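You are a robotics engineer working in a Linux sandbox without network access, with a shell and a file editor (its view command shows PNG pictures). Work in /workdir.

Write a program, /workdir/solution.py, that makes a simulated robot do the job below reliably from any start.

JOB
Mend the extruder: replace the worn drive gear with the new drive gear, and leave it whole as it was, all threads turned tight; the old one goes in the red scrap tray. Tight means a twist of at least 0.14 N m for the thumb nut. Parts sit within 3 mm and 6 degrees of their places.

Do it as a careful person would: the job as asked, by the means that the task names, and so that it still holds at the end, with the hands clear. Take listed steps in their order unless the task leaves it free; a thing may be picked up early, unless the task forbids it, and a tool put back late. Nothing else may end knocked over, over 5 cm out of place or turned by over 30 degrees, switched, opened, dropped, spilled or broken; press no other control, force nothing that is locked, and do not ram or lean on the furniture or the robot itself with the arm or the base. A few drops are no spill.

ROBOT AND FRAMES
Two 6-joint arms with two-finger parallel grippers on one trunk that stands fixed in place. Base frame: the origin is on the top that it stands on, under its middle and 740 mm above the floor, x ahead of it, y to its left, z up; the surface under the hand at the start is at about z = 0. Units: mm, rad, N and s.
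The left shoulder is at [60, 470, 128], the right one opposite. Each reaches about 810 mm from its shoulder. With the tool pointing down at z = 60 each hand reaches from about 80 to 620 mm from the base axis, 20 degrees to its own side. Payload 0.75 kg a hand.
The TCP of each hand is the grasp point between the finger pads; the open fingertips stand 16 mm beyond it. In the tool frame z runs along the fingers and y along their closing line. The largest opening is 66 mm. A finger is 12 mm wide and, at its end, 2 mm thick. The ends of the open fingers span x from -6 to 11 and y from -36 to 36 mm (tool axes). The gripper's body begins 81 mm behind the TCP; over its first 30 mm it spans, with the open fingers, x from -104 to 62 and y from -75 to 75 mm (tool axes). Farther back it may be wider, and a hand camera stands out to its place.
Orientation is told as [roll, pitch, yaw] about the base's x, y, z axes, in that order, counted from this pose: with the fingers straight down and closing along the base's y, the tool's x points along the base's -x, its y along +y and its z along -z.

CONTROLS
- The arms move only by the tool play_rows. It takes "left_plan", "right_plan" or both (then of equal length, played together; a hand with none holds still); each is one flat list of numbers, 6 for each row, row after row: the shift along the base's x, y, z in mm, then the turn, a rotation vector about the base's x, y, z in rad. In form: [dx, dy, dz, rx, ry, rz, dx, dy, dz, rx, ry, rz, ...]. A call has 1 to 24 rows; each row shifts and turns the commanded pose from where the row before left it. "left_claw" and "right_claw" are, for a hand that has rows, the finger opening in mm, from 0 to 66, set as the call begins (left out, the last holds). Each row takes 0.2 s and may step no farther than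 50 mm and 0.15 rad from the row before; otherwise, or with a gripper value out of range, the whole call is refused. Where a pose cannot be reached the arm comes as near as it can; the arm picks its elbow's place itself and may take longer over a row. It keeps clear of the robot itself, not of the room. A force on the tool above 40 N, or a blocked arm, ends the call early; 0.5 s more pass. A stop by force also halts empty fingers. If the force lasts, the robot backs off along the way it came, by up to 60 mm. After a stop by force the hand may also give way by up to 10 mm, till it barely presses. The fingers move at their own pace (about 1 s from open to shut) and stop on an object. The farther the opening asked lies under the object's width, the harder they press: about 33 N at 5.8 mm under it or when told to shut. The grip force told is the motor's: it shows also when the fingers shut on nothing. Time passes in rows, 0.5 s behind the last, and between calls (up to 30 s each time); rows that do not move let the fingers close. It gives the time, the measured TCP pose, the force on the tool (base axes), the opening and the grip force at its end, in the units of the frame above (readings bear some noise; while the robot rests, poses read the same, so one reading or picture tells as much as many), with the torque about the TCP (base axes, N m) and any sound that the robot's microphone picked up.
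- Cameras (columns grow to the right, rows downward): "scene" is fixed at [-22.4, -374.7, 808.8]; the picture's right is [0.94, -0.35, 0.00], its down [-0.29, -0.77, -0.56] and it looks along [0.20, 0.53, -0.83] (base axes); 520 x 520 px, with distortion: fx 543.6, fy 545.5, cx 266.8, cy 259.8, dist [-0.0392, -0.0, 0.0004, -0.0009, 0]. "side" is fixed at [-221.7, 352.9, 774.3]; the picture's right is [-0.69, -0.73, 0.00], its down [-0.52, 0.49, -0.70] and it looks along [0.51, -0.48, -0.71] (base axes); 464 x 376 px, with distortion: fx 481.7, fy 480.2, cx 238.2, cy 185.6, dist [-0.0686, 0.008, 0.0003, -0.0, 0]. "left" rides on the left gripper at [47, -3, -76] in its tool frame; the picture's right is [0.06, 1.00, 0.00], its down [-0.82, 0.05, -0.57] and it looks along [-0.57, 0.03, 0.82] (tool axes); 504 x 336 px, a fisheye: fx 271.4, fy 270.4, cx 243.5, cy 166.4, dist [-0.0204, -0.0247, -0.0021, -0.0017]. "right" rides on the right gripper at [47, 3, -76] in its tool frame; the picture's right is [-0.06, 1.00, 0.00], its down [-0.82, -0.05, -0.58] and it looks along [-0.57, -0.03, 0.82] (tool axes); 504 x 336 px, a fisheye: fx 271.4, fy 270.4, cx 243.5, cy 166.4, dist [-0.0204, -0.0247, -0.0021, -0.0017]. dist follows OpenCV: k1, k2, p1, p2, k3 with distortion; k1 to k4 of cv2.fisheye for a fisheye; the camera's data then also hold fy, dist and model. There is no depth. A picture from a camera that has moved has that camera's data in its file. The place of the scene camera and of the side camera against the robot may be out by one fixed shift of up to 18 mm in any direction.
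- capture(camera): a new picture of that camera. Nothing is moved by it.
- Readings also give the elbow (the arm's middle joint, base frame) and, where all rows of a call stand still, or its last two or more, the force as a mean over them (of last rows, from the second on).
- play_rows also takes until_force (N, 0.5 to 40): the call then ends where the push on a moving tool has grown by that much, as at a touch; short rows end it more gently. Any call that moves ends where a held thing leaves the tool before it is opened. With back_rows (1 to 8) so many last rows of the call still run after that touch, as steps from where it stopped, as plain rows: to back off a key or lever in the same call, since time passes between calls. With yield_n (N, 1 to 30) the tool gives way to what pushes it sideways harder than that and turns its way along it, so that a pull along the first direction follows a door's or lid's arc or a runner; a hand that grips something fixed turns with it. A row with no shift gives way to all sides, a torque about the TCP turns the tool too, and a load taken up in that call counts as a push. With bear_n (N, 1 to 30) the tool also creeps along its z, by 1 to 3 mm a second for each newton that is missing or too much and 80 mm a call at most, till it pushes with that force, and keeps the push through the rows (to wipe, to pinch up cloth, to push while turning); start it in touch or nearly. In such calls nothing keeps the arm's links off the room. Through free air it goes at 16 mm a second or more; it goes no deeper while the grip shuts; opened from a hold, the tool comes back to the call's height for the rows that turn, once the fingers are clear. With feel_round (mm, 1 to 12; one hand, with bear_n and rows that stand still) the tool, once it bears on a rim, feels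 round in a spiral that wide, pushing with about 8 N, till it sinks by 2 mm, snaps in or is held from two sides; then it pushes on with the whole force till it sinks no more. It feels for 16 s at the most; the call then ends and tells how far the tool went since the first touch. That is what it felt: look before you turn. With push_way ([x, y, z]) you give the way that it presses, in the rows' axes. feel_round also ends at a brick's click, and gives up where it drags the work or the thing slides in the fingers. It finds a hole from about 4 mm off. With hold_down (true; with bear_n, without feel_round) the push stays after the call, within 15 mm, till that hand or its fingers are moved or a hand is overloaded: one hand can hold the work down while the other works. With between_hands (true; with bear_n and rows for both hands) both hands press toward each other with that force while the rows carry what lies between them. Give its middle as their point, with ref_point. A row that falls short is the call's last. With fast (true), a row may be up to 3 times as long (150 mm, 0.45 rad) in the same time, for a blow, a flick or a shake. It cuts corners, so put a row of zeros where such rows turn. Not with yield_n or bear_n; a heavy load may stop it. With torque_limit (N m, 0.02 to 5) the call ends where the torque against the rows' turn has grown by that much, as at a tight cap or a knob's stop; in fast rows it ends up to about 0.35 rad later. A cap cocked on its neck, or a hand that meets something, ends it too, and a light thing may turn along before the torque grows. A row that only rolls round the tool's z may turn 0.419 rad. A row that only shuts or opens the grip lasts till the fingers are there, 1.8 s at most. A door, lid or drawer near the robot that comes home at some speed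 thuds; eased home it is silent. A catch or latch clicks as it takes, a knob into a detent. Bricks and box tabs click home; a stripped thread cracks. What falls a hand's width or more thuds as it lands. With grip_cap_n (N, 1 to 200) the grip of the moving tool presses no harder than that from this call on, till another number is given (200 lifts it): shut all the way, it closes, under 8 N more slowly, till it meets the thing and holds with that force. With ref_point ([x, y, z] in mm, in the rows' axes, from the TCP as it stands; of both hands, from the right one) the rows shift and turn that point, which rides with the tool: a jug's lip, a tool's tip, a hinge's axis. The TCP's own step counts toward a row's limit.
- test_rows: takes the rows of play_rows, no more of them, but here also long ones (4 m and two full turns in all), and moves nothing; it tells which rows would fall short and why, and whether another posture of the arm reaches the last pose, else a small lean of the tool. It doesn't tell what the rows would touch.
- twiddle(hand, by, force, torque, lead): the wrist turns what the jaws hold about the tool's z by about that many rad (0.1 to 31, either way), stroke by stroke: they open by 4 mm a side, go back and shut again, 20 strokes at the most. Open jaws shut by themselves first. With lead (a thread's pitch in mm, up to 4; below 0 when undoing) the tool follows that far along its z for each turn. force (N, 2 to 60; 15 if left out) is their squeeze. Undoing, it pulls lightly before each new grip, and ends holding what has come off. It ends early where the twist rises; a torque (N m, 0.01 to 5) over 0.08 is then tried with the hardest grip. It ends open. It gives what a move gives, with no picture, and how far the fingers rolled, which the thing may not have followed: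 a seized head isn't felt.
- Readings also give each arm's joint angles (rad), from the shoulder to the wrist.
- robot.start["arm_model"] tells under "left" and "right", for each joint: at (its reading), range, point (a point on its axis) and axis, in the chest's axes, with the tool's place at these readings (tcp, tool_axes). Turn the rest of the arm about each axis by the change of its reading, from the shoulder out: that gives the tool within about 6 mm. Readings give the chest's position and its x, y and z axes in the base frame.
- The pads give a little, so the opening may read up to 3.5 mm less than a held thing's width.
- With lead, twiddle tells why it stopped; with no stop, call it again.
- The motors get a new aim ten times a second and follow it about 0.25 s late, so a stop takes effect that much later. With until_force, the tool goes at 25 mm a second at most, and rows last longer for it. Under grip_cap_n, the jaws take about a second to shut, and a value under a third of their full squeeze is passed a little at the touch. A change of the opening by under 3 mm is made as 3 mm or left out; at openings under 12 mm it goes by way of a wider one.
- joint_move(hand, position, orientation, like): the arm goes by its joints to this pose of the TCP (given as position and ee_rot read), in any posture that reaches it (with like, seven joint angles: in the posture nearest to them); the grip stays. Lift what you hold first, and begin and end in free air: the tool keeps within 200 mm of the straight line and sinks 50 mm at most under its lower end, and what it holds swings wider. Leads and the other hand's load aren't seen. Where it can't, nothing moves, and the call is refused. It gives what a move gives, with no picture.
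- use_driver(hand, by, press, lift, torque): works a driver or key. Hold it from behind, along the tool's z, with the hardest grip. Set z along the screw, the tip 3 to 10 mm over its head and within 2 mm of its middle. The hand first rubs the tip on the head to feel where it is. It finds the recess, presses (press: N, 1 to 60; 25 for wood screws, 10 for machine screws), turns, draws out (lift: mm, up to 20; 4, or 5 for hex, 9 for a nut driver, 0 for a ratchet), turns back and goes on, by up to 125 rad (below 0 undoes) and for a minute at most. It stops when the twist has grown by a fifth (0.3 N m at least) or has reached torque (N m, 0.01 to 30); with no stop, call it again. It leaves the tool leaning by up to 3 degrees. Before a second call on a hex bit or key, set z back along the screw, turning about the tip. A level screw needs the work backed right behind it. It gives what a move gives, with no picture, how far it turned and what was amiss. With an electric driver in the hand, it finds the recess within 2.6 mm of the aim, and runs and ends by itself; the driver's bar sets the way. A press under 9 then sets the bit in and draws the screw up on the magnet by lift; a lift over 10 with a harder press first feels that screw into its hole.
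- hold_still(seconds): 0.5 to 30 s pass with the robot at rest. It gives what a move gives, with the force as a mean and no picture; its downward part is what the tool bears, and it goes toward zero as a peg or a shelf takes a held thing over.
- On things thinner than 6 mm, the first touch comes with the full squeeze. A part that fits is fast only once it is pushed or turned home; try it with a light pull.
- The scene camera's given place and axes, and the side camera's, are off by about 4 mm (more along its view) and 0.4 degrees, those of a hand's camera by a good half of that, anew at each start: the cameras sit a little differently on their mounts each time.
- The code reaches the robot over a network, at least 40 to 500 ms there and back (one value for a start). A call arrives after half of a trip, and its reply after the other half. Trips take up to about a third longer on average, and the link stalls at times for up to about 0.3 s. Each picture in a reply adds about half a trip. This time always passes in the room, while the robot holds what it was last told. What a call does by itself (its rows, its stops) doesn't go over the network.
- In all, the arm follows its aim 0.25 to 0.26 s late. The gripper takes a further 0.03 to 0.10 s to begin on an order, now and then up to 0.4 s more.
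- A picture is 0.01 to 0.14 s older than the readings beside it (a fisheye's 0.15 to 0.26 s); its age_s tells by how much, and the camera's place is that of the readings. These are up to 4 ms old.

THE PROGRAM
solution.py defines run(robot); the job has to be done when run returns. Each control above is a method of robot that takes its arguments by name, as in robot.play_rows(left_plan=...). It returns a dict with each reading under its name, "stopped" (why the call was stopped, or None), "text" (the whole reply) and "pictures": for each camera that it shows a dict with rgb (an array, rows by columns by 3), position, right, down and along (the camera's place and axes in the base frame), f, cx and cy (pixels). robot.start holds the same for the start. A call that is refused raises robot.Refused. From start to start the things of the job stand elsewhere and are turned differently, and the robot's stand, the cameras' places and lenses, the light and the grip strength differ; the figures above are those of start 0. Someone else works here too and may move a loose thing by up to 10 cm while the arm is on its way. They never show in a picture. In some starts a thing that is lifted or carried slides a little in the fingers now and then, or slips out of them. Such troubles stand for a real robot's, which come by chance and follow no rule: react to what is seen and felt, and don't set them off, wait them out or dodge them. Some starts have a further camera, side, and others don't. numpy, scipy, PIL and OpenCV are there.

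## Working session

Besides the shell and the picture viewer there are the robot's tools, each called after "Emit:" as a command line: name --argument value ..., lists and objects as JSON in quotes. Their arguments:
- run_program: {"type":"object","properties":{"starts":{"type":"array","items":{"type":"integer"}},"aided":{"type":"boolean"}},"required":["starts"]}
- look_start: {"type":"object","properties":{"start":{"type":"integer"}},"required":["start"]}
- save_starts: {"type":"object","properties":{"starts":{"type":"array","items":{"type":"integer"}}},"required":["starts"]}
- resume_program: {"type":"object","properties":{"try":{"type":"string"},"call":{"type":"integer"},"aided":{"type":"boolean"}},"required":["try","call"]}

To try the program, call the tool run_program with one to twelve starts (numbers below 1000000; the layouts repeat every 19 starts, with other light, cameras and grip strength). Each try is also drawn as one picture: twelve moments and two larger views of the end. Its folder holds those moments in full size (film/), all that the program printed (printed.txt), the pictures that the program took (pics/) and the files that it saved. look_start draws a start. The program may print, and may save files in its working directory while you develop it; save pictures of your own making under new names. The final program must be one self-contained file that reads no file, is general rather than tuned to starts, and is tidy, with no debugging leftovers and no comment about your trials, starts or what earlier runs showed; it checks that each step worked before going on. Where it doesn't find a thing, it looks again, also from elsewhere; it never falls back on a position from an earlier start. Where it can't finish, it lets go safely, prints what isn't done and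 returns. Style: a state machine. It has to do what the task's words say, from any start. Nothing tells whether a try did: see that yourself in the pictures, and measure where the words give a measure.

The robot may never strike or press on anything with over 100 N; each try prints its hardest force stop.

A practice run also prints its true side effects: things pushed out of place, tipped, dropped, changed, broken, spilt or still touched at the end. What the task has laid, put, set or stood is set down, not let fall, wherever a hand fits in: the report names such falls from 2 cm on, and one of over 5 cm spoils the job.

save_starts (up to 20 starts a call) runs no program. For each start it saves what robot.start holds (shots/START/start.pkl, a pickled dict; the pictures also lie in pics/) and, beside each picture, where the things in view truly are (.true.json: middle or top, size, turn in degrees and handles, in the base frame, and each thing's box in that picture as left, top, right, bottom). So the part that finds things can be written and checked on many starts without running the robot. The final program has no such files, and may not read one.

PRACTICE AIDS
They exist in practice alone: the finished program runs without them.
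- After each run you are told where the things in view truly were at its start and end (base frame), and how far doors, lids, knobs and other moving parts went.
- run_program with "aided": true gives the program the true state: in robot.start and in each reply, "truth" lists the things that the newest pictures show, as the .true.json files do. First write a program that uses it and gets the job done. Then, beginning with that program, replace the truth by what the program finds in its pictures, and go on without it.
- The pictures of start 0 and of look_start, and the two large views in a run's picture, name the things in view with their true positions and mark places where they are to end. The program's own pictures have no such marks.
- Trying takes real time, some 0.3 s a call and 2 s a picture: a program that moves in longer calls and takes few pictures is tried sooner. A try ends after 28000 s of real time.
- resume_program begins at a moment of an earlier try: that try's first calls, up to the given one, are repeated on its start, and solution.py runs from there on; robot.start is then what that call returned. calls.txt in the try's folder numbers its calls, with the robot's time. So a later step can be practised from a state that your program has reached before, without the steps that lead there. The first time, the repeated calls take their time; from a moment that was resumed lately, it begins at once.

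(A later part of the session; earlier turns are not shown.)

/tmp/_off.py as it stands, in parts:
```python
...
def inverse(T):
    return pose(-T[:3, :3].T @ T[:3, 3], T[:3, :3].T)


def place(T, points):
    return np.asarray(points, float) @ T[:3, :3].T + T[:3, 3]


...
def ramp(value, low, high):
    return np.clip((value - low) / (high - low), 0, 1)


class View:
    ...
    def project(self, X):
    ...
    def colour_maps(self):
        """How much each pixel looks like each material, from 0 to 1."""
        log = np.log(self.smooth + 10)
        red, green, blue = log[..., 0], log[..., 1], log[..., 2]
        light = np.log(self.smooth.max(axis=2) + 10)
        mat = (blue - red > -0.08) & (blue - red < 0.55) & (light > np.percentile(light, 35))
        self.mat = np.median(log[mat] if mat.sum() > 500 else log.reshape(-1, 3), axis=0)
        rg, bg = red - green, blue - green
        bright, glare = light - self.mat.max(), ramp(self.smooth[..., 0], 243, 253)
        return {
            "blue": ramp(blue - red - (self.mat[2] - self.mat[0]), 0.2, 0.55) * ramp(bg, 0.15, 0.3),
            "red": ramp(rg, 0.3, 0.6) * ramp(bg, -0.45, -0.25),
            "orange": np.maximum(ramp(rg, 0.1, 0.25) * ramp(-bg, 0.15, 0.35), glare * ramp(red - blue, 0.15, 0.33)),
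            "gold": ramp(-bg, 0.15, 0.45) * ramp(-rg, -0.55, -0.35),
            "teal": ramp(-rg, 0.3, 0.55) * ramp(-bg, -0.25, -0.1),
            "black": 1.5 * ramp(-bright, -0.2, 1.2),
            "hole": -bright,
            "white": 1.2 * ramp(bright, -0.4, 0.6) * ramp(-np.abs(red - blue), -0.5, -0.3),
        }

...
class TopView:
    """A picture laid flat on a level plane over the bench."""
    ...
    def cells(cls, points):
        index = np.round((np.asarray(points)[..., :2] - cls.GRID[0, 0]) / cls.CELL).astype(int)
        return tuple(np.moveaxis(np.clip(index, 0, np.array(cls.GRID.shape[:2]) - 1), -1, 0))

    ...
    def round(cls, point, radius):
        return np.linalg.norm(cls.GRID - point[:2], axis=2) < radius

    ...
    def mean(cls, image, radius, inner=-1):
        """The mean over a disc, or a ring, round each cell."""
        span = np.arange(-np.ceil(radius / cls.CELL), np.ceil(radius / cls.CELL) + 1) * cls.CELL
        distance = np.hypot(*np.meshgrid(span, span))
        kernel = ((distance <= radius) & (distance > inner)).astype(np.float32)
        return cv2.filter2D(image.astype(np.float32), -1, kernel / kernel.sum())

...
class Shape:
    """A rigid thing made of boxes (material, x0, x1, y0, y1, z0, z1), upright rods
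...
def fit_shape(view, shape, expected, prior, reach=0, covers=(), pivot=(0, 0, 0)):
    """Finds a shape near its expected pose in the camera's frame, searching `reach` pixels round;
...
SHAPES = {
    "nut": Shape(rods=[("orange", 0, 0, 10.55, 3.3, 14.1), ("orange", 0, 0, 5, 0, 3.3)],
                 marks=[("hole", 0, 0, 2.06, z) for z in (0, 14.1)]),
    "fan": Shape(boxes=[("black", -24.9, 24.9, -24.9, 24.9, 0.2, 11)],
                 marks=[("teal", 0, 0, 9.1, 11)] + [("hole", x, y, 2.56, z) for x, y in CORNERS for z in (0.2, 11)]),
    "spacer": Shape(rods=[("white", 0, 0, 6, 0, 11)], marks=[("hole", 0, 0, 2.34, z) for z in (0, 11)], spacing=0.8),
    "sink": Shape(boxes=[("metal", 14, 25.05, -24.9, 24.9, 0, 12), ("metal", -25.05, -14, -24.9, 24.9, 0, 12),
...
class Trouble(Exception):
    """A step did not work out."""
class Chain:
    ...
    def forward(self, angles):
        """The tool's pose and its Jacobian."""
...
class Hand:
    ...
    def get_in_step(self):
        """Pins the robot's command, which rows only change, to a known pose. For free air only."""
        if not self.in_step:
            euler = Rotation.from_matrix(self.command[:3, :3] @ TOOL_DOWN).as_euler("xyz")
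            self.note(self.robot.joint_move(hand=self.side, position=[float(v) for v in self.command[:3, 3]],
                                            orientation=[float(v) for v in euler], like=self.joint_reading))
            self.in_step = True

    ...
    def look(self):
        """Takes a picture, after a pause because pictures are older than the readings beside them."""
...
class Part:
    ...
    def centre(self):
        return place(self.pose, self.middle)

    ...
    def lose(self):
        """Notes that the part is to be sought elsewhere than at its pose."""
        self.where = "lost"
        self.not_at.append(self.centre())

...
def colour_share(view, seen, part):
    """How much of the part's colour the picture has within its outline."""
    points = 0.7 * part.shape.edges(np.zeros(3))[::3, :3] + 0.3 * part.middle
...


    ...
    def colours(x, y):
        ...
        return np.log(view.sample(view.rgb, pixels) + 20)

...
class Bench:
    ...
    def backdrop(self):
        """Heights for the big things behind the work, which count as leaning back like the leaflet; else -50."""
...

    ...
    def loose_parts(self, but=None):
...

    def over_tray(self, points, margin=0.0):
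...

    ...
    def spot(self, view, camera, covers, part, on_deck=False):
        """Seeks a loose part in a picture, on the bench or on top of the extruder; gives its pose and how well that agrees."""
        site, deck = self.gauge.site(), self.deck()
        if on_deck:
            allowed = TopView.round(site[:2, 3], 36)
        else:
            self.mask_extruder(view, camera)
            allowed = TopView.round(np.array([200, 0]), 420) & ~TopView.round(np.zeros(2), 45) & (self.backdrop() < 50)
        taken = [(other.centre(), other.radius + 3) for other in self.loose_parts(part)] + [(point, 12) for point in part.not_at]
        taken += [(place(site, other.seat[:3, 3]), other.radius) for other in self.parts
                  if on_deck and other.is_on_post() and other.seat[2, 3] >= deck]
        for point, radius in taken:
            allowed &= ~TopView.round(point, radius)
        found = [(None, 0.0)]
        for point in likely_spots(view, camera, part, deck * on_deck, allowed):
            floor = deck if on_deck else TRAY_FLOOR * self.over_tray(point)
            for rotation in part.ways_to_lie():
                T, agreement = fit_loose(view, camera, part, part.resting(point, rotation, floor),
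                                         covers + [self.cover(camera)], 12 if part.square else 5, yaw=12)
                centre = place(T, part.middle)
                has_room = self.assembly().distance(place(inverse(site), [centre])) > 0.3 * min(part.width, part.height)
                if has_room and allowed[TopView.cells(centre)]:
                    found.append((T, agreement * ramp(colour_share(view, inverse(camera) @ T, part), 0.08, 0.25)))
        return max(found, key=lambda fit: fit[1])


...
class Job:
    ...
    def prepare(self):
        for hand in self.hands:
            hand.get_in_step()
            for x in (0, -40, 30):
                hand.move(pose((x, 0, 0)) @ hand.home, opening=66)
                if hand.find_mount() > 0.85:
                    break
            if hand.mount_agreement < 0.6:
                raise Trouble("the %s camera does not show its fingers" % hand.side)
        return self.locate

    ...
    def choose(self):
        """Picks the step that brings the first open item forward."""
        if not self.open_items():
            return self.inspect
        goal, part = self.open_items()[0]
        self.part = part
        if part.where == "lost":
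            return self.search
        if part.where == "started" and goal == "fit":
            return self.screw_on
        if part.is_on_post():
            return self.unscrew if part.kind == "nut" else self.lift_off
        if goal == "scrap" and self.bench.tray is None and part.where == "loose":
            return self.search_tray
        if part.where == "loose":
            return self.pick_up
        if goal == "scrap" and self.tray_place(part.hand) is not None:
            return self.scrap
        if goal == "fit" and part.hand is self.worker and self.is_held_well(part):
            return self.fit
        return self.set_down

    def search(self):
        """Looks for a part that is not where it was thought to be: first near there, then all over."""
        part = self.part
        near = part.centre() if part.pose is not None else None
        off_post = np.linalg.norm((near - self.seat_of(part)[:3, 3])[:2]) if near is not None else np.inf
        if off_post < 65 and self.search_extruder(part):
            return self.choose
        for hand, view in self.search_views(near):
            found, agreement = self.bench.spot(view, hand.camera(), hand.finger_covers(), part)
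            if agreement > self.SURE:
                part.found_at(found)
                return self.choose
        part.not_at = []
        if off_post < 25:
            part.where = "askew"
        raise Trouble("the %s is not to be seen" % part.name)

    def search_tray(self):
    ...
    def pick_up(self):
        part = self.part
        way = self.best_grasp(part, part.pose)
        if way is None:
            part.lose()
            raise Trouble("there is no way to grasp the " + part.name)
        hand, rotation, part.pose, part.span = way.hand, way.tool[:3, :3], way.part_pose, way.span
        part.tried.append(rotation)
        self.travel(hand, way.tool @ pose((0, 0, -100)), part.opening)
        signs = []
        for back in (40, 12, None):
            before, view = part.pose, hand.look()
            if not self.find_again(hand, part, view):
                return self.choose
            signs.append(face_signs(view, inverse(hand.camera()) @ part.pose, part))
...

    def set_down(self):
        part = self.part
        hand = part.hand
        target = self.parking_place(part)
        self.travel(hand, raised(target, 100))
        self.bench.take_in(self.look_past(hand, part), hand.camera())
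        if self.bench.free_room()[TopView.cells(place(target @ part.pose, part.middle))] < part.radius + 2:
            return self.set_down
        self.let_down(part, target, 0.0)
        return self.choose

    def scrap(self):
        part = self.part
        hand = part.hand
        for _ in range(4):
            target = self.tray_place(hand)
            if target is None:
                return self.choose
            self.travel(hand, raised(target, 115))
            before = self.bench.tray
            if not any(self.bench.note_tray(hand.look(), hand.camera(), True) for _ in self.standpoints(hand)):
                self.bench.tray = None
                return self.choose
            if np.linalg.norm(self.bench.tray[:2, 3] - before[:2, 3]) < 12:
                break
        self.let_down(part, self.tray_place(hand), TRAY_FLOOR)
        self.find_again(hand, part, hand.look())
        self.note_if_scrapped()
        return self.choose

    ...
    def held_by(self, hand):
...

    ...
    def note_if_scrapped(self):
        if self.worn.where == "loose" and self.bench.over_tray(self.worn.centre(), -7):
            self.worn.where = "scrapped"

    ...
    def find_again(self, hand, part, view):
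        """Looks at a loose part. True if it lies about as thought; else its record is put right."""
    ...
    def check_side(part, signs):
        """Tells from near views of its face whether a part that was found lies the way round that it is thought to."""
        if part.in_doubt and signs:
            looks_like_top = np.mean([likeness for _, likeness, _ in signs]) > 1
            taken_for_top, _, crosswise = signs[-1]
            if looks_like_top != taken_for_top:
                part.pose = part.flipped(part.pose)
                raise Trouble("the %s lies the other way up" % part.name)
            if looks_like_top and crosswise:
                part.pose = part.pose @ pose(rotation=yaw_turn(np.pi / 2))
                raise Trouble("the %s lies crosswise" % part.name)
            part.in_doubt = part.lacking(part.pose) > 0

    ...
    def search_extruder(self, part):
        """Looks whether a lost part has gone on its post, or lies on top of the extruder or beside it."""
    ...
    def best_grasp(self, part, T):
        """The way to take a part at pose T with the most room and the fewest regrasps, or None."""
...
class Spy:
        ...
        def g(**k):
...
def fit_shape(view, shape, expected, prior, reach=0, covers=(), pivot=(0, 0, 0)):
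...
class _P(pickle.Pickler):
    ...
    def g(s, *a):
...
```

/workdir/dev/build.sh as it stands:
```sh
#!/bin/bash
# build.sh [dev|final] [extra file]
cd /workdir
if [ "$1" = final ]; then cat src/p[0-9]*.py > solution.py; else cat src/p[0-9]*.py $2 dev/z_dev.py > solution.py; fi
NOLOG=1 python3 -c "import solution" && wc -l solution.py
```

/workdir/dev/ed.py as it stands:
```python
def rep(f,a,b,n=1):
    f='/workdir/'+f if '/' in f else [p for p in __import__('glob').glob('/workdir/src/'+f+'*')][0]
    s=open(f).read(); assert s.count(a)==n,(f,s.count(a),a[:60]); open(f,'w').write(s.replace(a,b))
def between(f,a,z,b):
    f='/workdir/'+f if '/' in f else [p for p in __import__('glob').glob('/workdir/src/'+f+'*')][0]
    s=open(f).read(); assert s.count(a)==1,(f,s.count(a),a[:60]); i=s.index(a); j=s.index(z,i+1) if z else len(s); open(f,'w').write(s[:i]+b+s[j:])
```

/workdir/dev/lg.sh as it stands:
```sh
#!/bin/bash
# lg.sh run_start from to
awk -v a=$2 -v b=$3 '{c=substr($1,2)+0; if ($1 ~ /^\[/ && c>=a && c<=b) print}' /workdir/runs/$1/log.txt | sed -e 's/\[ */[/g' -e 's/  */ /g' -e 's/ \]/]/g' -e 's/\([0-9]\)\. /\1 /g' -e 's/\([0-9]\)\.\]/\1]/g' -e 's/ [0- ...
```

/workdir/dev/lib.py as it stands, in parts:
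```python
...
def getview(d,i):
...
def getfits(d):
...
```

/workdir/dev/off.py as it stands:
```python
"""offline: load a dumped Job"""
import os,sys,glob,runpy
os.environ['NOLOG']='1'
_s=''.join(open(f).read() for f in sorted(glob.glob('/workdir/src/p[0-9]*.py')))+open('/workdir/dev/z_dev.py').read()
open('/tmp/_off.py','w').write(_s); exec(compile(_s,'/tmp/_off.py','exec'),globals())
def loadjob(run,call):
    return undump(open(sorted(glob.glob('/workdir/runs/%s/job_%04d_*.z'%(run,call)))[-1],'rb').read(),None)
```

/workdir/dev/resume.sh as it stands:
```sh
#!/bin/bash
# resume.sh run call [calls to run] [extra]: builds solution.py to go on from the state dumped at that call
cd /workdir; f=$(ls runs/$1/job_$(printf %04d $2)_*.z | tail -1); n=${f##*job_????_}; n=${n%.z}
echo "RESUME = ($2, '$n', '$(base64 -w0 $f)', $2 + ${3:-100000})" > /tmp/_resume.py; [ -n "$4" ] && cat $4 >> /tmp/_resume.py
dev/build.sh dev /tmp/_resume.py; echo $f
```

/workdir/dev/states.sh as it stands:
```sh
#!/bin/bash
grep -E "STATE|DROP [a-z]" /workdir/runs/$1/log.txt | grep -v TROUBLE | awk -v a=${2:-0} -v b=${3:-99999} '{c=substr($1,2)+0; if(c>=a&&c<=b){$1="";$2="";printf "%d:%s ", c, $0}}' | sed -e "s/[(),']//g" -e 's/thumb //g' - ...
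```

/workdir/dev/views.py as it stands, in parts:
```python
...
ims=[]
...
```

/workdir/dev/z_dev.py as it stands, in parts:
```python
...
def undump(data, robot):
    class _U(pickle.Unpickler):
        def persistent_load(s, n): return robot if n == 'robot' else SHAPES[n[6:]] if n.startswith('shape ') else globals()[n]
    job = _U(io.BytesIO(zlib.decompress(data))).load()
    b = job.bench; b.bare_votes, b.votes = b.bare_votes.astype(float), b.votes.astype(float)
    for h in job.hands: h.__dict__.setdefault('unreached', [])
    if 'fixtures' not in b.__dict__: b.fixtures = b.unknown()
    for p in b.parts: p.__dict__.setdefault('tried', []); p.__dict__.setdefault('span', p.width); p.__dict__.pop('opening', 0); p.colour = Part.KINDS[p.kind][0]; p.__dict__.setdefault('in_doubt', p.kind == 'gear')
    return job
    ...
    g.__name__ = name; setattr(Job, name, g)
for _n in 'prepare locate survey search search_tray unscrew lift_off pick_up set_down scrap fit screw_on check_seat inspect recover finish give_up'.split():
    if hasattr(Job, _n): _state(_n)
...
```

```bash
cd /workdir; export OMP_NUM_THREADS=1; W=135 dev/lg.sh 027_start23 893 915 | grep -vE "frame" | head -32;  W=135 dev/lg.sh 027_start23 1000 1170 | grep -E "spot|STATE|TROUBLE|TRUE|grip" | head -50
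```

```text
893 move l feel [274.5 155.8 17.7] miss [-0.2 0.8 -0.6 0.1 0.1 0.4] F [0.6 -0.6 0.7] op 26.9
893 TRUE spacer [271.0, 157.0, 6.0] 90 thought [270 155.2 5.7] 90
894 grip 0 -> 10.2 32.8 F [0.3 -0.7 3.5]
895 move l feel [274.3 155.5 25.5] miss [0.2 -0.4 1.1 -0.1 -0.1 -0] F [0.6 0 -2] op 10.2
896 move l feel [274.3 155.5 33.9] miss [0.2 -0.6 1.6 -0.1 -0 0] F [-0.2 0.6 -0.9] op 10.2
897 move l feel [274.3 155.5 42.2] miss [-0.2 -0.7 0.6 0.1 0.2 -0.1] F [0.9 0.4 -1.6] op 10.2
899 fit 153 spacer ag 0.79 n 74 moved [-0 -0.5 -0.2 -0 0 -0]
899 hold spacer [4.8 -0 11.6] lean 90.0
899 STATE set_down ('spacer', 'held')
900 move l travel [260.8 212.2 117.6] miss [0.2 0.7 -0.7 0.1 0.3 -0] F [-0.2 -0.9 0.8] op 10.2
902 fit 154 spacer ag 0.83 n 73 moved [0 0 0 0 0 0]
902 hold spacer [4.8 -0 11.6] lean 90.1
903 move l let_down [260.8 212.2 31.6] miss [-0.7 -0 -0.4 0 -0.3 0.2] F [0 0.2 0.8] op 10.2
905 fit 155 spacer ag 0.89 n 73 moved [-0 0 -0 0.1 0 0]
905 hold spacer [4.8 -0 11.6] lean 90.2
906 move l let_down [260.8 212.2 22.6] miss [-0.9 0.1 0.1 0 0.1 0.3] F [0.7 -0.3 2.8] op 10.2
907 move l feel [260.8 212.2 21.1] miss [-0.5 0.2 0.2 0 0.2 0.3] F [0.4 0 1] op 10.2
908 move l feel [260.8 212.2 19.7] miss [-0.2 -0.1 1.2 -0.3 -0 0.1] F [-0.5 -0.1 1] op 10.2
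909 move l feel [260.8 212.2 18.3] miss [-0.6 0.3 0.6 -0 0.1 0.1] F [1.6 -2.3 -1.2] op 10.2
910 move l feel [260.8 212.2 16.9] miss [-0.6 0.3 -0.7 0.1 0.1 0.1] F [-0.6 -0.1 6] op 10.2
911 move l feel [260.8 212.2 15.5] miss [-0.7 0.3 -2.1 0.1 0.3 0.1] F [-2.3 1.3 12.7] op 10.2
913 grip 27 -> 27.2 0.0 F [-0.7 0 -0.9]
914 move l lift [261.5 211.6 52.8] miss [0.3 -0.5 1.1 -0.1 0.1 -0.2] F [0.4 0.2 -1.8] op 27.2
914 STATE pick_up ('spacer', 'loose')
1002 spot spacer () view 1002 (array([237 , -136.9, 6.2]), array([0.75, -0.66, 0])) 0.21
1005 spot spacer () view 1005 (array([521.3, -259.9, 6.1]), array([0.89, 0.46, 0])) 0.43
1008 spot spacer () view 1008 (array([271.8, -135.1, 6.2]), array([0.64, 0.77, 0])) 0.37
1011 spot spacer () view 1011 (array([128.7, 267.8, 5.7]), array([0.89, 0.46, 0])) 0.53
1016 spot spacer () view 1016 (array([132.1, 281.9, 6]), array([0.93, 0.38, 0])) 0.67
1016 STATE pick_up ('spacer', 'loose')
1020 spot spacer (np.False_,) view 1020 (array([191.1, 213.8, 6.6]), array([0.31, -0.95, 0])) 0.33
1023 spot spacer (np.False_,) view 1023 (array([191.9, 198.9, 5.8]), array([1 , 0.05, 0])) 0.37
1026 spot spacer (np.False_,) view 1026 (array([191.4, 199.2, 5.2]), array([1 , 0.02, 0])) 0.36
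1029 TRUE spacer [137.0, 272.0, 6.0] 0 thought [136.5 268.6 6.8] 90
1030 grip 0 -> 10.2 32.5 F [0.6 -0.3 1.6]
1035 STATE set_down ('spacer', 'held')
1049 grip 26 -> 26.2 0.1 F [-0.2 1.7 0.1]
1050 STATE pick_up ('spacer', 'loose')
1057 spot spacer (np.False_,) view 1057 (array([315.8, 199.8, 6.4]), array([0., 0., 1])) 0.98
1057 STATE pick_up ('spacer', 'loose')
1070 TRUE spacer [316.0, 202.0, 6.0] 0 thought [315.3 200.1 6.5] 0
1071 grip 0 -> 10.2 32.9 F [1.1 -0.4 4]
1076 STATE fit ('spacer', 'held')
1106 grip 27 -> 27.2 0.1 F [-0.1 -1.5 -0.9]
1107 STATE check_seat ('spacer', 'askew')
1109 STATE pick_up ('spacer', 'loose')
1112 spot spacer (np.False_,) view 1112 (array([257.6, 209.6, 6]), array([1 , -0.01, 0])) 0.98
1112 STATE pick_up ('spacer', 'loose')
1117 spot spacer (np.False_,) view 1117 (array([199.9, 196.8, 5.7]), array([0.08, -1 , 0])) 0.70
1117 STATE pick_up ('spacer', 'loose')
1122 spot spacer (np.False_,) view 1122 (array([257.1, 210.4, 6]), array([1 , 0.08, 0])) 0.93
1122 STATE pick_up ('spacer', 'loose')
1127 spot spacer (np.False_,) view 1127 (array([199.7, 196.1, 5.6]), array([0.01, -1 , 0])) 0.52
1130 spot spacer (np.False_,) view 1130 (array([199 , 201.7, 5.4]), array([0.01, -1 , 0])) 0.40
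1130 STATE search ('spacer', 'lost')
1135 spot spacer () view 1135 (array([204.3, 198.7, 5.7]), array([-0.04, -1 , 0])) 0.60
1138 spot spacer () view 1138 (array([204.5, 198.4, 5.9]), array([0.99, -0.17, 0])) 0.72
1138 STATE pick_up ('spacer', 'loose')
1142 spot spacer (np.False_,) view 1142 (array([203.2, 197.9, 6.4]), array([0.02, -1 , 0])) 0.61
1142 STATE pick_up ('spacer', 'loose')
1147 spot spacer (np.False_,) view 1147 (array([206.2, 259.4, 6.3]), array([1 , -0.02, 0])) 0.61
1150 spot spacer (np.False_,) view 1150 (array([198.2, 197.3, 6]), array([1 , -0.02, 0])) 0.36
1153 spot spacer (np.False_,) view 1153 (array([198.3, 197 , 5.9]), array([1 , -0.01, 0])) 0.37
1159 TRUE spacer [257.0, 213.0, 6.0] 90 thought [205.2 203.1 7] 90
1160 grip 0 -> 17.0 32.9 F [-3.8 8.5 14.5]
1160 TROUBLE pick_up Trouble the fingers did not close on the spacer
1160 STATE recover ('spacer', 'loose')
1162 grip 19.0 -> 19.4 2.3 F [-2.7 6.3 11.6]
1165 STATE pick_up ('spacer', 'loose')
1168 spot spacer (np.False_,) view 1168 (array([205.8, 259.6, 6.3]), array([-0.03, -1 , 0])) 0.66
1168 STATE pick_up ('spacer', 'loose')
```

```bash
cd /workdir; export OMP_NUM_THREADS=1; W=135 dev/lg.sh 027_start23 915 922 | grep -vE "frame" | head -32; python3 dev/views.py 027_start23:918,921,1117,1122
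```

```text
916 move l travel [168.9 209 80.2] miss [-0.5 0.6 0.6 0.4 -0.3 0.4] F [0.2 -0.3 0.3] op 27.2
918 fit 156 spacer ag 0.56 n 114 moved [-1.2 0.8 0.5 -0.3 0.3 -0]
918 spot spacer (np.False_,) view 918 (array([199.4, 196.3, 5.5]), array([0.06, -1 , 0])) 0.44
919 move l pick_up [216.8 209 44.1] miss [1 1.4 0.1 0.6 0.1 0.4] F [-0.2 0.1 1.7] op 27.2
921 fit 157 spacer ag 0.38 n 113 moved [0.2 -0.1 -0.2 -0.1 1.5 -0.1]
921 spot spacer (np.False_,) view 921 (array([217.8, 226.1, 5.9]), array([0.32, -0.95, 0])) 0.47
921 STATE search ('spacer', 'lost')
```

View /tmp/v.png

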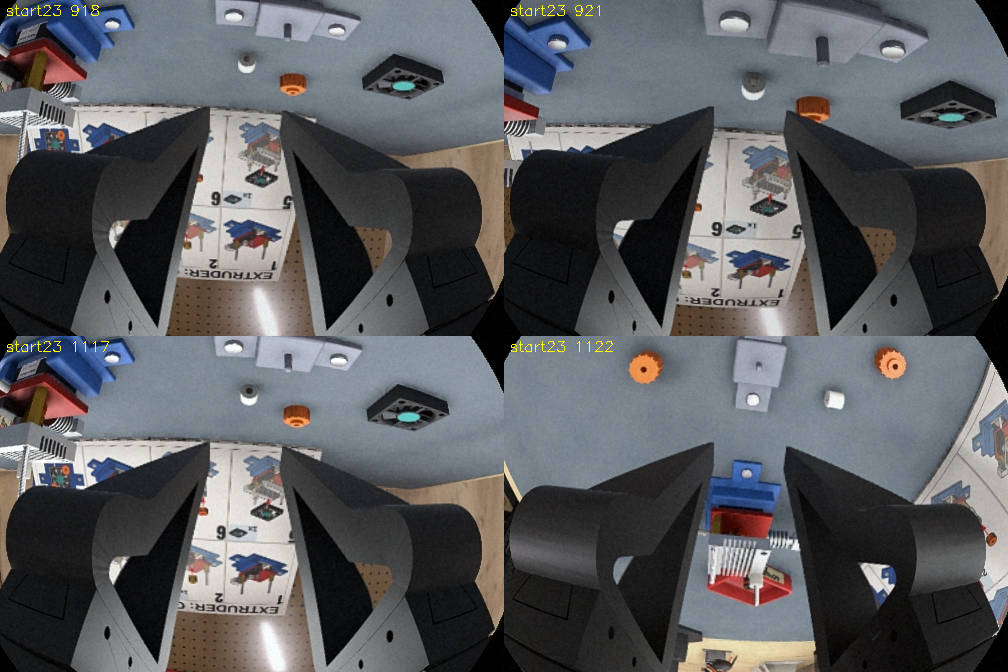

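```bash
cd /workdir; export OMP_NUM_THREADS=1; cat dev/t_spot2.py; sed -n 1,60p dev/show.py | head -50
```

```text
import sys; sys.path.insert(0,'/workdir/dev')
from t_spot import *
for a in sys.argv[1:]:
    run,kind,ids=a.split(':')
    for i in ids.split(','):
        r=one(('/workdir/runs/'+run,int(i),[kind]))[0]; print(r[:7],'%.1f'%r[7],flush=True)
"""show.py rundir fit numbers... : overlays of logged fits"""
from lib import *
d=sys.argv[1] if '/' in sys.argv[1] else glob.glob('/workdir/runs/'+sys.argv[1]+'*')[0]
F=getfits(d); ims=[]; S=int(os.environ.get('S',460))
for a in sys.argv[2:]:
    fs=[F[int(n)-1] for n in a.split('+')]; v=getview(d,fs[0]['id'])
    im=overlay(v,[(f['shape'],f['seen'],f['covers']) for f in fs],s=4,box=(120,0,390,230) if os.environ.get('W') else None)
    if v.fisheye: im=im[::-1,::-1]
    k=S/max(im.shape[:2]); im=cv2.resize(np.ascontiguousarray(im),None,fx=k,fy=k,interpolation=cv2.INTER_AREA if k<1 else cv2.INTER_CUBIC)
    cv2.putText(im,'%s %s %.2f'%(a,fs[0]['name'],fs[0]['ag']),(3,14),0,.5,(255,255,255),1); ims.append(im)
save('/tmp/v.png',ims,int(os.environ.get('C',4)))
```

```bash
cd /workdir; export OMP_NUM_THREADS=1; cat dev/lib.py dev/t_spot.py
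```

```text
import sys,glob,pickle,os
sys.path.insert(0,'/workdir/dev')
from cam import zoom,save,ld,rot_of
_src=''.join(open(f).read() for f in sorted(glob.glob('/workdir/src/p[0-9]*.py')))
open('/tmp/_all.py','w').write(_src)
exec(compile(_src,'/tmp/_all.py','exec'),globals())
np.set_printoptions(suppress=True,linewidth=200,precision=2)
def overlay(view,items,box=None,s=3,gamma=.8):
    """items: (shape,seen,covers)"""
    marks=[];allp=[]
    for it in items:
        o=Outline(view,*it) if not isinstance(it[0],Outline) else it[0]
        if len(o.edges)==0: continue
        px,n=pixel_normals(view,it[1],o.edges); off,tr=match_edges(view,o,px,n,2)
        good=(np.abs(off)<1)&(tr>.25)
        marks+=[(px[good],(0,255,0),.8),(px[~good],(255,0,255),.8)]; allp.append(px)
    if box is None:
        a=np.vstack(allp) if allp else np.array([[0,0],[view.width,view.height]]); box=(max(0,int(a[:,0].min())-15),max(0,int(a[:,1].min())-15),min(view.width,int(a[:,0].max())+15),min(view.height,int(a[:,1].max())+15))
    return zoom({'rgb':(255*(view.rgb/255)**gamma).astype('uint8')},box,s,marks)
def unshape(s):
    if s[0]=='S': return Shape(*s[1:])
    h=Hull.__new__(Hull); h.planes=s[1]; return h
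def getview(d,i):
    p=ld(f'{d}/v{i:04d}.pkl'); p['rgb']=cv2.imdecode(p['rgb'],1); v=View(p); v.picture=p; return v
def getfits(d):
    F=[];f=open(d+'/fits.pkl','rb')
    while True:
        try: F.append(pickle.load(f))
        except EOFError: break
    return [dict(id=a[0],name=a[1],shape=unshape(a[2]),expected=a[3],prior=a[4],reach=a[5],covers=[(unshape(c),w) for c,w in a[6]],pivot=a[7],seen=a[8],ag=a[9]) for a in F]
def handview(d,e):
    v=getview(d,e['id']); h=Hand.__new__(Hand); h.mount=e['mount']; h.opening=e['opening']; h.mask_fingers(v); return v,h
"""offline test of Bench.spot on logged search views"""
import sys,re,time; sys.path.insert(0,'/workdir/dev')
import off; from off import *
from multiprocessing import Pool
off.keep=lambda v:None; off.say=lambda *a:None
def hview(j,d,i):
    p=pickle.load(open('%s/v%04d.pkl'%(d,i),'rb')); p['rgb']=cv2.imdecode(p['rgb'],1); v=View(p); v.saved=True
    h=j.hands[0 if glob.glob('%s/pics/*_left.json'%d) and v.told[1,3]+ (v.told[:3,2]@(0,-300,0))>0 else 1]
    h.opening=66; h.take_angles(v.told@inverse(h.told_mount),h.chain.zero)
    for side in (1,-1):
        for c in (BLADE,KNUCKLE): v.mask(place(inverse(h.mount),finger_points(filled(c),side,66)),4)
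    return h,v
NAMES={'gear':'new drive','worn':'worn','sink':'heat','fan':'fan','nut':'nut','spacer':'spacer'}
def one(a):
    d,i,kinds=a; f=[f for f in sorted(glob.glob(d+'/job_*.z')) if int(f.split('job_')[1][:4])<=i][-1]; out=[]
    for k in kinds:
        j=undump(open(f,'rb').read(),None); h,v=hview(j,d,i); cam=h.camera()
        p=next((p for p in j.bench.parts if p.kind==k and p.where=='lost'),None) or next((p for p in j.bench.parts if p.kind==k and not p.is_on_post()),None) or next(p for p in j.bench.parts if p.kind==k)
        tr=[np.array(t['centre']) for t in v.picture['truth'] if NAMES[k] in t['name'] and t['centre'][2]<30]
        tr=[t for t in tr if not any(np.linalg.norm(o.centre()-t)<10 for o in j.bench.loose_parts(p))]
        p.where='lost'; p.not_at=[]; t0=time.time(); T,ag=off._sp(j.bench,v,cam,h.finger_covers(),p)
        err=min([np.linalg.norm(place(T,p.middle)-t) for t in tr]+[999]) if T is not None else 999
        vis=False
        for t in tr:
            tv=TopView(v,cam,t[2]); c=TopView.round(t,p.radius); vis|=bool(tv.seen[c].all() and np.linalg.norm(cam[:3,3]-t)<330)
        out.append((k,d[14:],i,vis,round(float(ag),2),round(float(err)),None if T is None else place(T,p.middle).round(),time.time()-t0))
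    return out
if __name__=='__main__':
    rng=np.random.default_rng(1); jobs=[]
    for d in sorted(glob.glob('/workdir/runs/02[1-9]_*')):
        ids=[int(m) for m in re.findall(r'spot .* view (\d+)',open(d+'/log.txt').read()) if int(m)>70]
        jobs+=[(d,i,sys.argv[2].split(',')) for i in sorted(rng.permutation(sorted(set(ids)))[:int(sys.argv[1])])]
    print(len(jobs),"jobs",flush=True); R=sum(map(one,jobs),[])
    for k in sys.argv[2].split(','):
        r=[x for x in R if x[0]==k]; vis=[x for x in r if x[3]]
        print(k,'views',len(r),'visible',len(vis),'found',sum(x[4]>.65 and x[5]<12 for x in vis),'time %.1f'%np.mean([x[7] for x in r]))
        print('   missed',[(x[1],int(x[2]),x[4],x[5]) for x in vis if not(x[4]>.65 and x[5]<12)][:6]); print('   false',[(x[1],int(x[2]),x[4],x[5],x[6]) for x in r if x[4]>.55 and x[5]>=12][:6])
```

```bash
cd /workdir; export OMP_NUM_THREADS=1; cat > /tmp/q.py <<'EOF'
import sys; sys.path.insert(0,'/workdir/dev')
from lib import *
def chalk(v,k,w):
    log=np.log(v.smooth+10); red,blue=log[...,0],log[...,2]; t=v.mat[2]-v.mat[0]
    bright=np.log(v.smooth.max(axis=2)+10)-v.mat.max()
    return w*v.colours['white']+k*ramp(t-(blue-red),0.03,0.2)*ramp(-np.abs(red-blue),-0.5,-0.3)*ramp(bright,-1.1,-0.7)
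SH=Shape(rods=[("chalk",0,0,6,0,11)],marks=[("hole",0,0,2.34,z) for z in (0,11)],spacing=.8)
R=[]
for d in sorted(glob.glob('runs/02[4-7]*')):
    if not os.path.exists(d+'/fits.pkl'): continue
    F=[f for f in getfits(d) if f['name']=='spacer' and f['reach']==16]
    for f in F[:60:2] if len(F)>30 else F:
        v=getview(d,f['id']); u=v.project(place(f['seen'],[0,0,5.5]))[0]
        tr=[t for t in v.picture['truth'] or [] if t['name']=='spacer' and 'box' in t]
        true=any(t['box'][0]<u[0]<t['box'][2] and t['box'][1]<u[1]<t['box'][3] for t in tr)
        row=[d[5:],f['id'],true,f['ag']]
        for k,w in ((.6,1),(1,.7)):
            v.colours['chalk']=chalk(v,k,w); g=fit_shape(v,SH,f['expected'],f['prior'],16,f['covers'],f['pivot']); row+=[g.agreement,np.linalg.norm(place(g.seen,f['pivot'])-place(f['seen'],f['pivot']))]
        R.append(row)
for tv in (True,False):
    r=np.array([x[3:] for x in R if x[2]==tv]); print(tv,len(r)); print(np.percentile(r,[0,5,25,50,75,95,100],axis=0).round(2))
for x in sorted([x for x in R if x[2]],key=lambda x:x[3])[:12]: print(x[:2],np.round(x[3:],2))
EOF
time python3 /tmp/q.py
```

```text
True 0Traceback (most recent call last):
  File "/tmp/q.py", line 21, in <module>
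    r=np.array([x[3:] for x in R if x[2]==tv]); print(tv,len(r)); print(np.percentile(r,[0,5,25,50,75,95,100],axis=0).round(2))
                                                                        ~~~~~~~~~~~~~^^^^^^^^^^^^^^^^^^^^^^^^^^^^^^^^
    return _quantile_unchecked(
        a, q, axis, out, overwrite_input, method, keepdims, weights)
    return _ureduce(a,
                    func=_quantile_ureduce_func,
    ...<5 lines>...
                    overwrite_input=overwrite_input,
                    method=method)
    r = func(a, **kwargs)
    result = _quantile(arr,
                       quantiles=q,
    ...<2 lines>...
                       out=out,
                       weights=wgt)
    slices_having_nans = np.isnan(arr[-1, ...])
                                  ~~~^^^^^^^^^
IndexError: index -1 is out of bounds for axis 0 with size 0

real	0m40.660s
user	0m40.051s
sys	0m0.268s
```

```bash
cd /workdir; export OMP_NUM_THREADS=1; python3 - <<'EOF'
import sys; sys.path.insert(0,'/workdir/dev')
from lib import *
v=getview('runs/027_start23',918); print([t for t in v.picture['truth'] if 'spacer' in t['name']])
EOF
```

```text
[{'name': 'spacer', 'centre': [257.0, 213.0, 6.0], 'size': [12.0, 12.0, 11.0], 'yaw': 92.0, 'tilt': 90, 'foot_top_z': [-2.0, 13.0]}, {'name': 'spacer', 'centre': [137.0, 272.0, 6.0], 'size': [12.0, 12.0, 11.0], 'yaw': -88.0, 'tilt': 0, 'foot_top_z': [0.0, 11.0]}]
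```

```bash
cd /workdir; export OMP_NUM_THREADS=1; python3 - <<'EOF'
s=open('/tmp/q.py').read()
a=s.index("        tr=[t for"); b=s.index("        row=")
s=s[:a]+"        X=place(v.told@f['seen'],[0,0,5.5]); true=min([np.linalg.norm((X-t['centre'])[:2]) for t in v.picture['truth'] or [] if t['name']=='spacer']+[99])<20\n"+s[b:]
open('/tmp/q.py','w').write(s)
EOF
time python3 /tmp/q.py
```

```text
True 115
[[0.49 0.49 0.   0.49 0.  ]
 [0.68 0.68 0.   0.7  0.  ]
 [0.89 0.89 0.   0.89 0.  ]
 [0.95 0.96 0.01 0.96 0.01]
 [0.97 0.98 0.01 0.98 0.01]
 [0.99 0.99 0.03 0.99 0.04]
 [1.   1.   0.34 1.   3.04]]
False 52
[[0.   0.   0.   0.   0.  ]
 [0.05 0.11 0.   0.12 0.01]
 [0.38 0.38 0.01 0.38 0.01]
 [0.42 0.44 0.02 0.44 0.03]
 [0.54 0.54 0.05 0.57 0.2 ]
 [0.59 0.68 8.9  0.83 8.94]
 [0.64 0.81 8.99 0.88 9.  ]]
['027_start25', 951] [0.49 0.49 0.02 0.49 0.05]
['027_start25', 945] [0.57 0.57 0.03 0.57 0.03]
['027_start23', 1023] [0.58 0.6  0.01 0.5  3.04]
['027_start25', 1930] [0.6  0.6  0.01 0.6  0.04]
['027_start25', 838] [0.63 0.65 0.02 0.63 0.01]
['027_start23', 880] [0.64 0.66 0.01 0.67 0.02]
['024_start30', 1314] [0.7  0.68 0.01 0.71 0.03]
['026_start30', 739] [0.77 0.84 0.23 0.82 0.21]
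['027_start23', 1054] [0.78 0.8  0.02 0.8  0.02]
['026_start31', 794] [0.78 0.78 0.07 0.78 0.06]
['024_start30', 1366] [0.78 0.78 0.   0.78 0.01]
['027_start31', 737] [0.79 0.79 0.01 0.79 0.01]
real	0m41.425s
user	0m41.095s
sys	0m0.216s
```

```bash
cd /workdir; export OMP_NUM_THREADS=1; sed -i '$d' /tmp/q.py; sed -i "s/glob.glob('runs\/02\[4-7\]\*')/glob.glob('runs\/027_start2[35]')/; s/for f in F\[:60:2\] if len(F)>30 else F:/for f in F[:70]:/" /tmp/q.py; echo "for x in sorted([x for x in R if not x[2]],key=lambda x:-x[6])[:10]: print(x[:2],np.round(x[3:],2))" >> /tmp/q.py; python3 /tmp/q.py | tail -10
```

```text
['027_start23', 918] [0.56 0.71 0.16 0.88 0.38]
['027_start23', 1704] [0.57 0.75 0.19 0.88 0.38]
['027_start23', 1319] [0.58 0.69 0.02 0.87 0.09]
['027_start23', 1117] [0.6  0.65 0.01 0.84 0.14]
['027_start23', 1127] [0.64 0.81 0.02 0.82 0.03]
['027_start23', 1707] [0.48 0.59 0.47 0.79 0.28]
['027_start23', 1130] [0.4  0.52 0.08 0.67 0.17]
['027_start23', 921] [0.38 0.5  0.09 0.67 0.14]
['027_start23', 1322] [0.43 0.51 6.31 0.67 6.42]
['027_start23', 1466] [0.39 0.48 0.07 0.64 0.5 ]
```

```bash
cd /workdir; export OMP_NUM_THREADS=1; python3 - <<'EOF'
s=open('/tmp/q.py').read()
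a=s.index("R=[]")
s=s[:a]+'''R=[]
for d in sorted(glob.glob('runs/02[4-7]*')):
    if not os.path.exists(d+'/fits.pkl'): continue
    F=[f for f in getfits(d) if f['name']=='spacer' and f['reach']==0]
    for f in F[:40]:
        v=getview(d,f['id']); v.colours['chalk']=chalk(v,1,.7); g=fit_shape(v,SH,f['expected'],f['prior'],0,f['covers'],f['pivot'])
        R.append([len(f['covers']),f['ag'],g.agreement,g.agreement-f['ag'],np.linalg.norm(place(g.seen,f['pivot'])-place(f['seen'],f['pivot']))])
R=np.array(R)
for n in (4,5): print(n,(R[:,0]==n).sum()); print(np.percentile(R[R[:,0]==n,1:],[0,5,25,50,75,95,100],axis=0).round(2))
'''
open('/tmp/q2.py','w').write(s)
EOF
python3 /tmp/q2.py
```

```text
4 261
[[ 0.    0.07 -0.45  0.  ]
 [ 0.27  0.38  0.    0.  ]
 [ 0.5   0.73  0.07  0.01]
 [ 0.65  0.86  0.14  0.02]
 [ 0.78  0.91  0.23  0.04]
 [ 0.94  0.96  0.33  0.08]
 [ 0.98  0.98  0.86  1.39]]
5 87
[[ 0.13  0.15 -0.27  0.  ]
 [ 0.23  0.22 -0.15  0.01]
 [ 0.44  0.43  0.01  0.02]
 [ 0.62  0.69  0.07  0.05]
 [ 0.8   0.9   0.11  0.32]
 [ 0.93  0.95  0.17  2.73]
 [ 0.97  0.97  0.51  4.39]]
```

```bash
cd /workdir; export OMP_NUM_THREADS=1; cat > /tmp/e.py <<'EOF'
import sys; sys.path.insert(0,'/workdir/dev')
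from ed import *
rep('p10','''        bright, glare = light - self.mat.max(), ramp(self.smooth[..., 0], 243, 253)
''','''        bright, glare = light - self.mat.max(), ramp(self.smooth[..., 0], 243, 253)
        bluer, plain = blue - red - (self.mat[2] - self.mat[0]), ramp(-np.abs(red - blue), -0.5, -0.3)
''')
rep('p10','ramp(blue - red - (self.mat[2] - self.mat[0]), 0.2, 0.55)','ramp(bluer, 0.2, 0.55)')
rep('p10','''            "white": 1.2 * ramp(bright, -0.4, 0.6) * ramp(-np.abs(red - blue), -0.5, -0.3),
''','''            "white": 1.2 * plain * ramp(bright, -0.4, 0.6),
            "chalk": plain * (0.84 * ramp(bright, -0.4, 0.6) + ramp(-bluer, 0.03, 0.2) * ramp(bright, -1.1, -0.7)),
''')
rep('p20','"spacer": Shape(rods=[("white"','"spacer": Shape(rods=[("chalk"')
rep('p40','TopView.round(np.array([200, 0]), 420) & ~TopView.round(np.zeros(2), 45) & (self.backdrop() < 50)',
 'TopView.round(np.array([100, 0]), 460) & (TopView.GRID[..., 0] < 440) & (self.backdrop() < 50)')
rep('p40','''        taken += [(place(site, other.seat''','''        taken += [(np.zeros(2), 45)] + [(place(site, other.seat''')
rep('p40','''                    found.append((T, agreement * ramp(colour_share(view, inverse(camera) @ T, part), 0.08, 0.25)))
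''','''                    agreement *= ramp(colour_share(view, inverse(camera) @ T, part), 0.08, 0.25)
                    found.append((T, agreement * (0.75 if cluttered[TopView.cells(centre)] else 1)))
''')
rep('p40','''        found = [(None, 0.0)]
''','''        found, cluttered = [(None, 0.0)], (TopView.mean(self.fixtures, 14) > 0.2) & (part.colour == "white")
''')
rep('p50','''        self.part = part
        if part.where == "lost":
''','''        self.part = self.held_by(self.busy) or part
        if self.part is not part:
            return self.set_down
        if part.where == "lost":
''')
rep('p50','''        if way is None:
            part.lose()
            raise Trouble("there is no way to grasp the " + part.name)
''','''        if way is None:
            return self.make_room
''')
rep('p50','''    def set_down(self):
''','''    def make_room(self):
        """Turns to a loose part that lies so near the wanted one that the fingers cannot get at it."""
        part = self.part
        gaps = {other: np.linalg.norm(other.centre() - part.centre()) - other.radius - part.radius
                for other in self.bench.loose_parts(part) if other.where == "loose"}
        for other in sorted(gaps, key=gaps.get):
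            if gaps[other] < 20 and self.best_grasp(other, other.pose) is not None:
                self.part = other
                return self.pick_up
        part.lose()
        raise Trouble("there is no way to grasp the " + part.name)

    def set_down(self):
''')
rep('p50','self.bench.over_tray(self.worn.centre(), -7)','self.bench.over_tray(self.worn.centre(), -2)')
rep('p50','looks_like_top = np.mean([likeness for _, likeness, _ in signs]) > 1','looks_like_top = np.prod([max(likeness, 0.1) for _, likeness, _ in signs]) > 1')
rep('p50','''        part.not_at = []
        if off_post < 25:
''','''        part.not_at = []
        if off_post >= 65 and self.search_extruder(part):
            return self.choose
        if off_post < 25:
''')
rep('p50','''        """Picks the step that brings the first open item forward."""
''','''        """Picks the step that brings the first open item forward."""
        self.note_if_scrapped()
''')
rep('p50','''        self.find_again(hand, part, hand.look())
        self.note_if_scrapped()
''','''        self.find_again(hand, part, hand.look())
''')
rep('p50','''            hand.get_in_step()
        self.note_if_scrapped()
''','''            hand.get_in_step()
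''')
rep('dev/z_dev.py',"lift_off pick_up set_down","lift_off pick_up make_room set_down")
rep('dev/z_dev.py',"    for p in b.parts: p.__dict__","    for p in b.parts: p.shape = SHAPES[p.kind]; p.__dict__")
EOF
python3 /tmp/e.py; grep -n "note_if_scrapped" src/*.py; cat > /tmp/q.py <<'EOF'
import sys; sys.path.insert(0,'/workdir/dev')
from off import *
for run,c,pts in (('027_start25',838,[(201,145),(201,207)]),('027_start23',914,[(202,198),(203,259)])):
    j=loadjob(run,c); m=TopView.mean(j.bench.fixtures,14); print([round(float(m[TopView.cells(np.array(p))]),2) for p in pts], (m>.2)[TopView.round(np.array([200,0]),150)].mean())
EOF
python3 /tmp/q.py; python3 dev/t_spot2.py 027_start25:spacer:851,881,871,1999 027_start23:spacer:932,947,1016,1138
```

```text
src/p50_job.py:98:        self.note_if_scrapped()
src/p50_job.py:395:    def note_if_scrapped(self):
[0.72, 0.7] 0.010314536695947861
[0.58, 0.81] 0.0
('spacer', '027_start25', 851, True, 1.0, 5, array([248., 237.,   6.])) 2.1
('spacer', '027_start25', 881, False, 0.55, 108, array([202., 145.,   6.])) 1.7
('spacer', '027_start25', 871, True, 0.96, 5, array([248., 237.,   6.])) 1.6
('spacer', '027_start25', 1999, True, 1.0, 4, array([249., 237.,   6.])) 1.6
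('spacer', '027_start23', 932, True, 0.94, 2, array([256., 211.,   6.])) 1.5
('spacer', '027_start23', 947, True, 0.85, 2, array([257., 211.,   6.])) 1.6
('spacer', '027_start23', 1016, False, 0.85, 2, array([256., 214.,   6.])) 1.1
('spacer', '027_start23', 1138, True, 1.0, 3, array([256., 211.,   6.])) 1.5
```

```bash
cd /workdir; export OMP_NUM_THREADS=1; dev/resume.sh 027_start25 835 200
```

```text
2196 solution.py
runs/027_start25/job_0835_pick_up.z
```

Emit:
resume_program --try "027_start25" --call 835 --aided true

```text
start 25: the program ran to its end; ended at 1654 s after 217 calls; force stops 0; side effects: none; picture: runs/028_start25/film.png
truly, at the start (base frame, mm): new drive gear middle [103.0, 137.0, 9.0], turned 8.0 degrees; heat sink middle [205.0, 30.0, 58.0], turned -90.0 degrees; spacer middle [225.0, 10.0, 69.0], turned -90.0 degrees; spacer middle [185.0, 50.0, 69.0], turned -90.0 degrees; cooling fan middle [205.0, 30.0, 80.0], turned -90.0 degrees; thumb nut middle [225.0, 10.0, 93.0], turned -90.0 degrees; thumb nut middle [185.0, 50.0, 93.0], turned -90.0 degrees; red scrap tray top [185.0, -152.0, 4.0], turned 38.0 degrees; extruder leaflet middle [483.0, 133.0, 133.0], turned -91.0 degrees; scrap tray middle [185.0, -152.0, 14.0], turned 38.0 degrees
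truly, at the end (base frame, mm): new drive gear middle [205.0, 30.0, 40.0], turned 169.0 degrees; heat sink middle [206.0, 29.0, 58.0], turned -90.0 degrees; spacer middle [226.0, 9.0, 70.0], turned 158.0 degrees; spacer middle [185.0, 49.0, 70.0], turned -86.0 degrees; cooling fan middle [206.0, 30.0, 81.0], turned -90.0 degrees; thumb nut middle [272.0, 288.0, 7.0], turned 136.0 degrees; thumb nut middle [194.0, 345.0, 7.0], turned 154.0 degrees; worn drive gear middle [186.0, -153.0, 13.0], turned -92.0 degrees; red scrap tray top [185.0, -152.0, 4.0], turned 38.0 degrees; scrap tray middle [185.0, -152.0, 14.0], turned 38.0 degrees; extruder leaflet middle [483.0, 133.0, 133.0], turned -91.0 degrees; oil can middle [600.0, -270.0, 93.0], turned -70.0 degrees; spider abdomen middle [223.0, -744.0, 54.0], turned 0.0 degrees
```

```bash
cd /workdir; export OMP_NUM_THREADS=1; dev/states.sh 028_start25; cat runs/028_start25/printed.txt; grep -E "seated|TROUBLE" runs/028_start25/log.txt;  dev/resume.sh 027_start23 914 150
```

```text
835:pick_up spacer loose 838:pick_up spacer loose 838:make_room spacer loose 838:pick_up nut loose 856:set_down nut held 870:pick_up spacer loose 890:set_down spacer held 906:pick_up spacer loose 926:fit spacer held 955:check_seat spacer askew 957:pick_up spacer loose 978:fit spacer held 1008:check_seat spacer askew 1010:pick_up fan loose 1028:fit fan held 
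[957 1516]   seated spacer True [0. 0. 0.]
[1010 1596]   seated spacer True [-0. -0.  0.]
2196 solution.py
runs/027_start23/job_0914_pick_up.z
```

Emit:
resume_program --try "027_start23" --call 914 --aided true

```text
start 23: the program ran to its end; ended at 2001 s after 152 calls; force stops 0; side effects: ex fan is still touched; picture: runs/029_start23/film.png
truly, at the start (base frame, mm): new drive gear middle [307.0, 186.0, 9.0], turned -137.0 degrees; heat sink middle [205.0, 80.0, 58.0], turned -90.0 degrees; spacer middle [225.0, 60.0, 69.0], turned -90.0 degrees; spacer middle [185.0, 100.0, 69.0], turned -90.0 degrees; cooling fan middle [205.0, 80.0, 80.0], turned -90.0 degrees; thumb nut middle [225.0, 60.0, 93.0], turned -90.0 degrees; thumb nut middle [185.0, 100.0, 93.0], turned -90.0 degrees; red scrap tray top [236.0, -62.0, 4.0], turned 145.0 degrees; scrap tray middle [236.0, -62.0, 14.0], turned 145.0 degrees; extruder leaflet middle [487.0, 99.0, 133.0], turned -91.0 degrees; oil can middle [600.0, -220.0, 93.0], turned -70.0 degrees
truly, at the end (base frame, mm): new drive gear middle [205.0, 80.0, 40.0], turned -40.0 degrees; heat sink middle [205.0, 80.0, 58.0], turned -90.0 degrees; spacer middle [225.0, 59.0, 70.0], turned -38.0 degrees; spacer middle [184.0, 100.0, 70.0], turned -88.0 degrees; cooling fan middle [242.0, 332.0, 31.0], turned -89.0 degrees; thumb nut middle [289.0, 254.0, 7.0], turned 132.0 degrees; thumb nut middle [125.0, 223.0, 7.0], turned 131.0 degrees; worn drive gear middle [234.0, -62.0, 13.0], turned -156.0 degrees; red scrap tray top [236.0, -63.0, 4.0], turned 145.0 degrees; extruder leaflet middle [487.0, 99.0, 133.0], turned -91.0 degrees; scrap tray middle [236.0, -63.0, 14.0], turned 145.0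 degrees; spider abdomen middle [223.0, -694.0, 54.0], turned 0.0 degrees; oil can middle [600.0, -220.0, 93.0], turned -70.0 degrees
```

```bash
cd /workdir; export OMP_NUM_THREADS=1; dev/build.sh dev; cp -r src /tmp/src_030
```

```text
2195 solution.py
```

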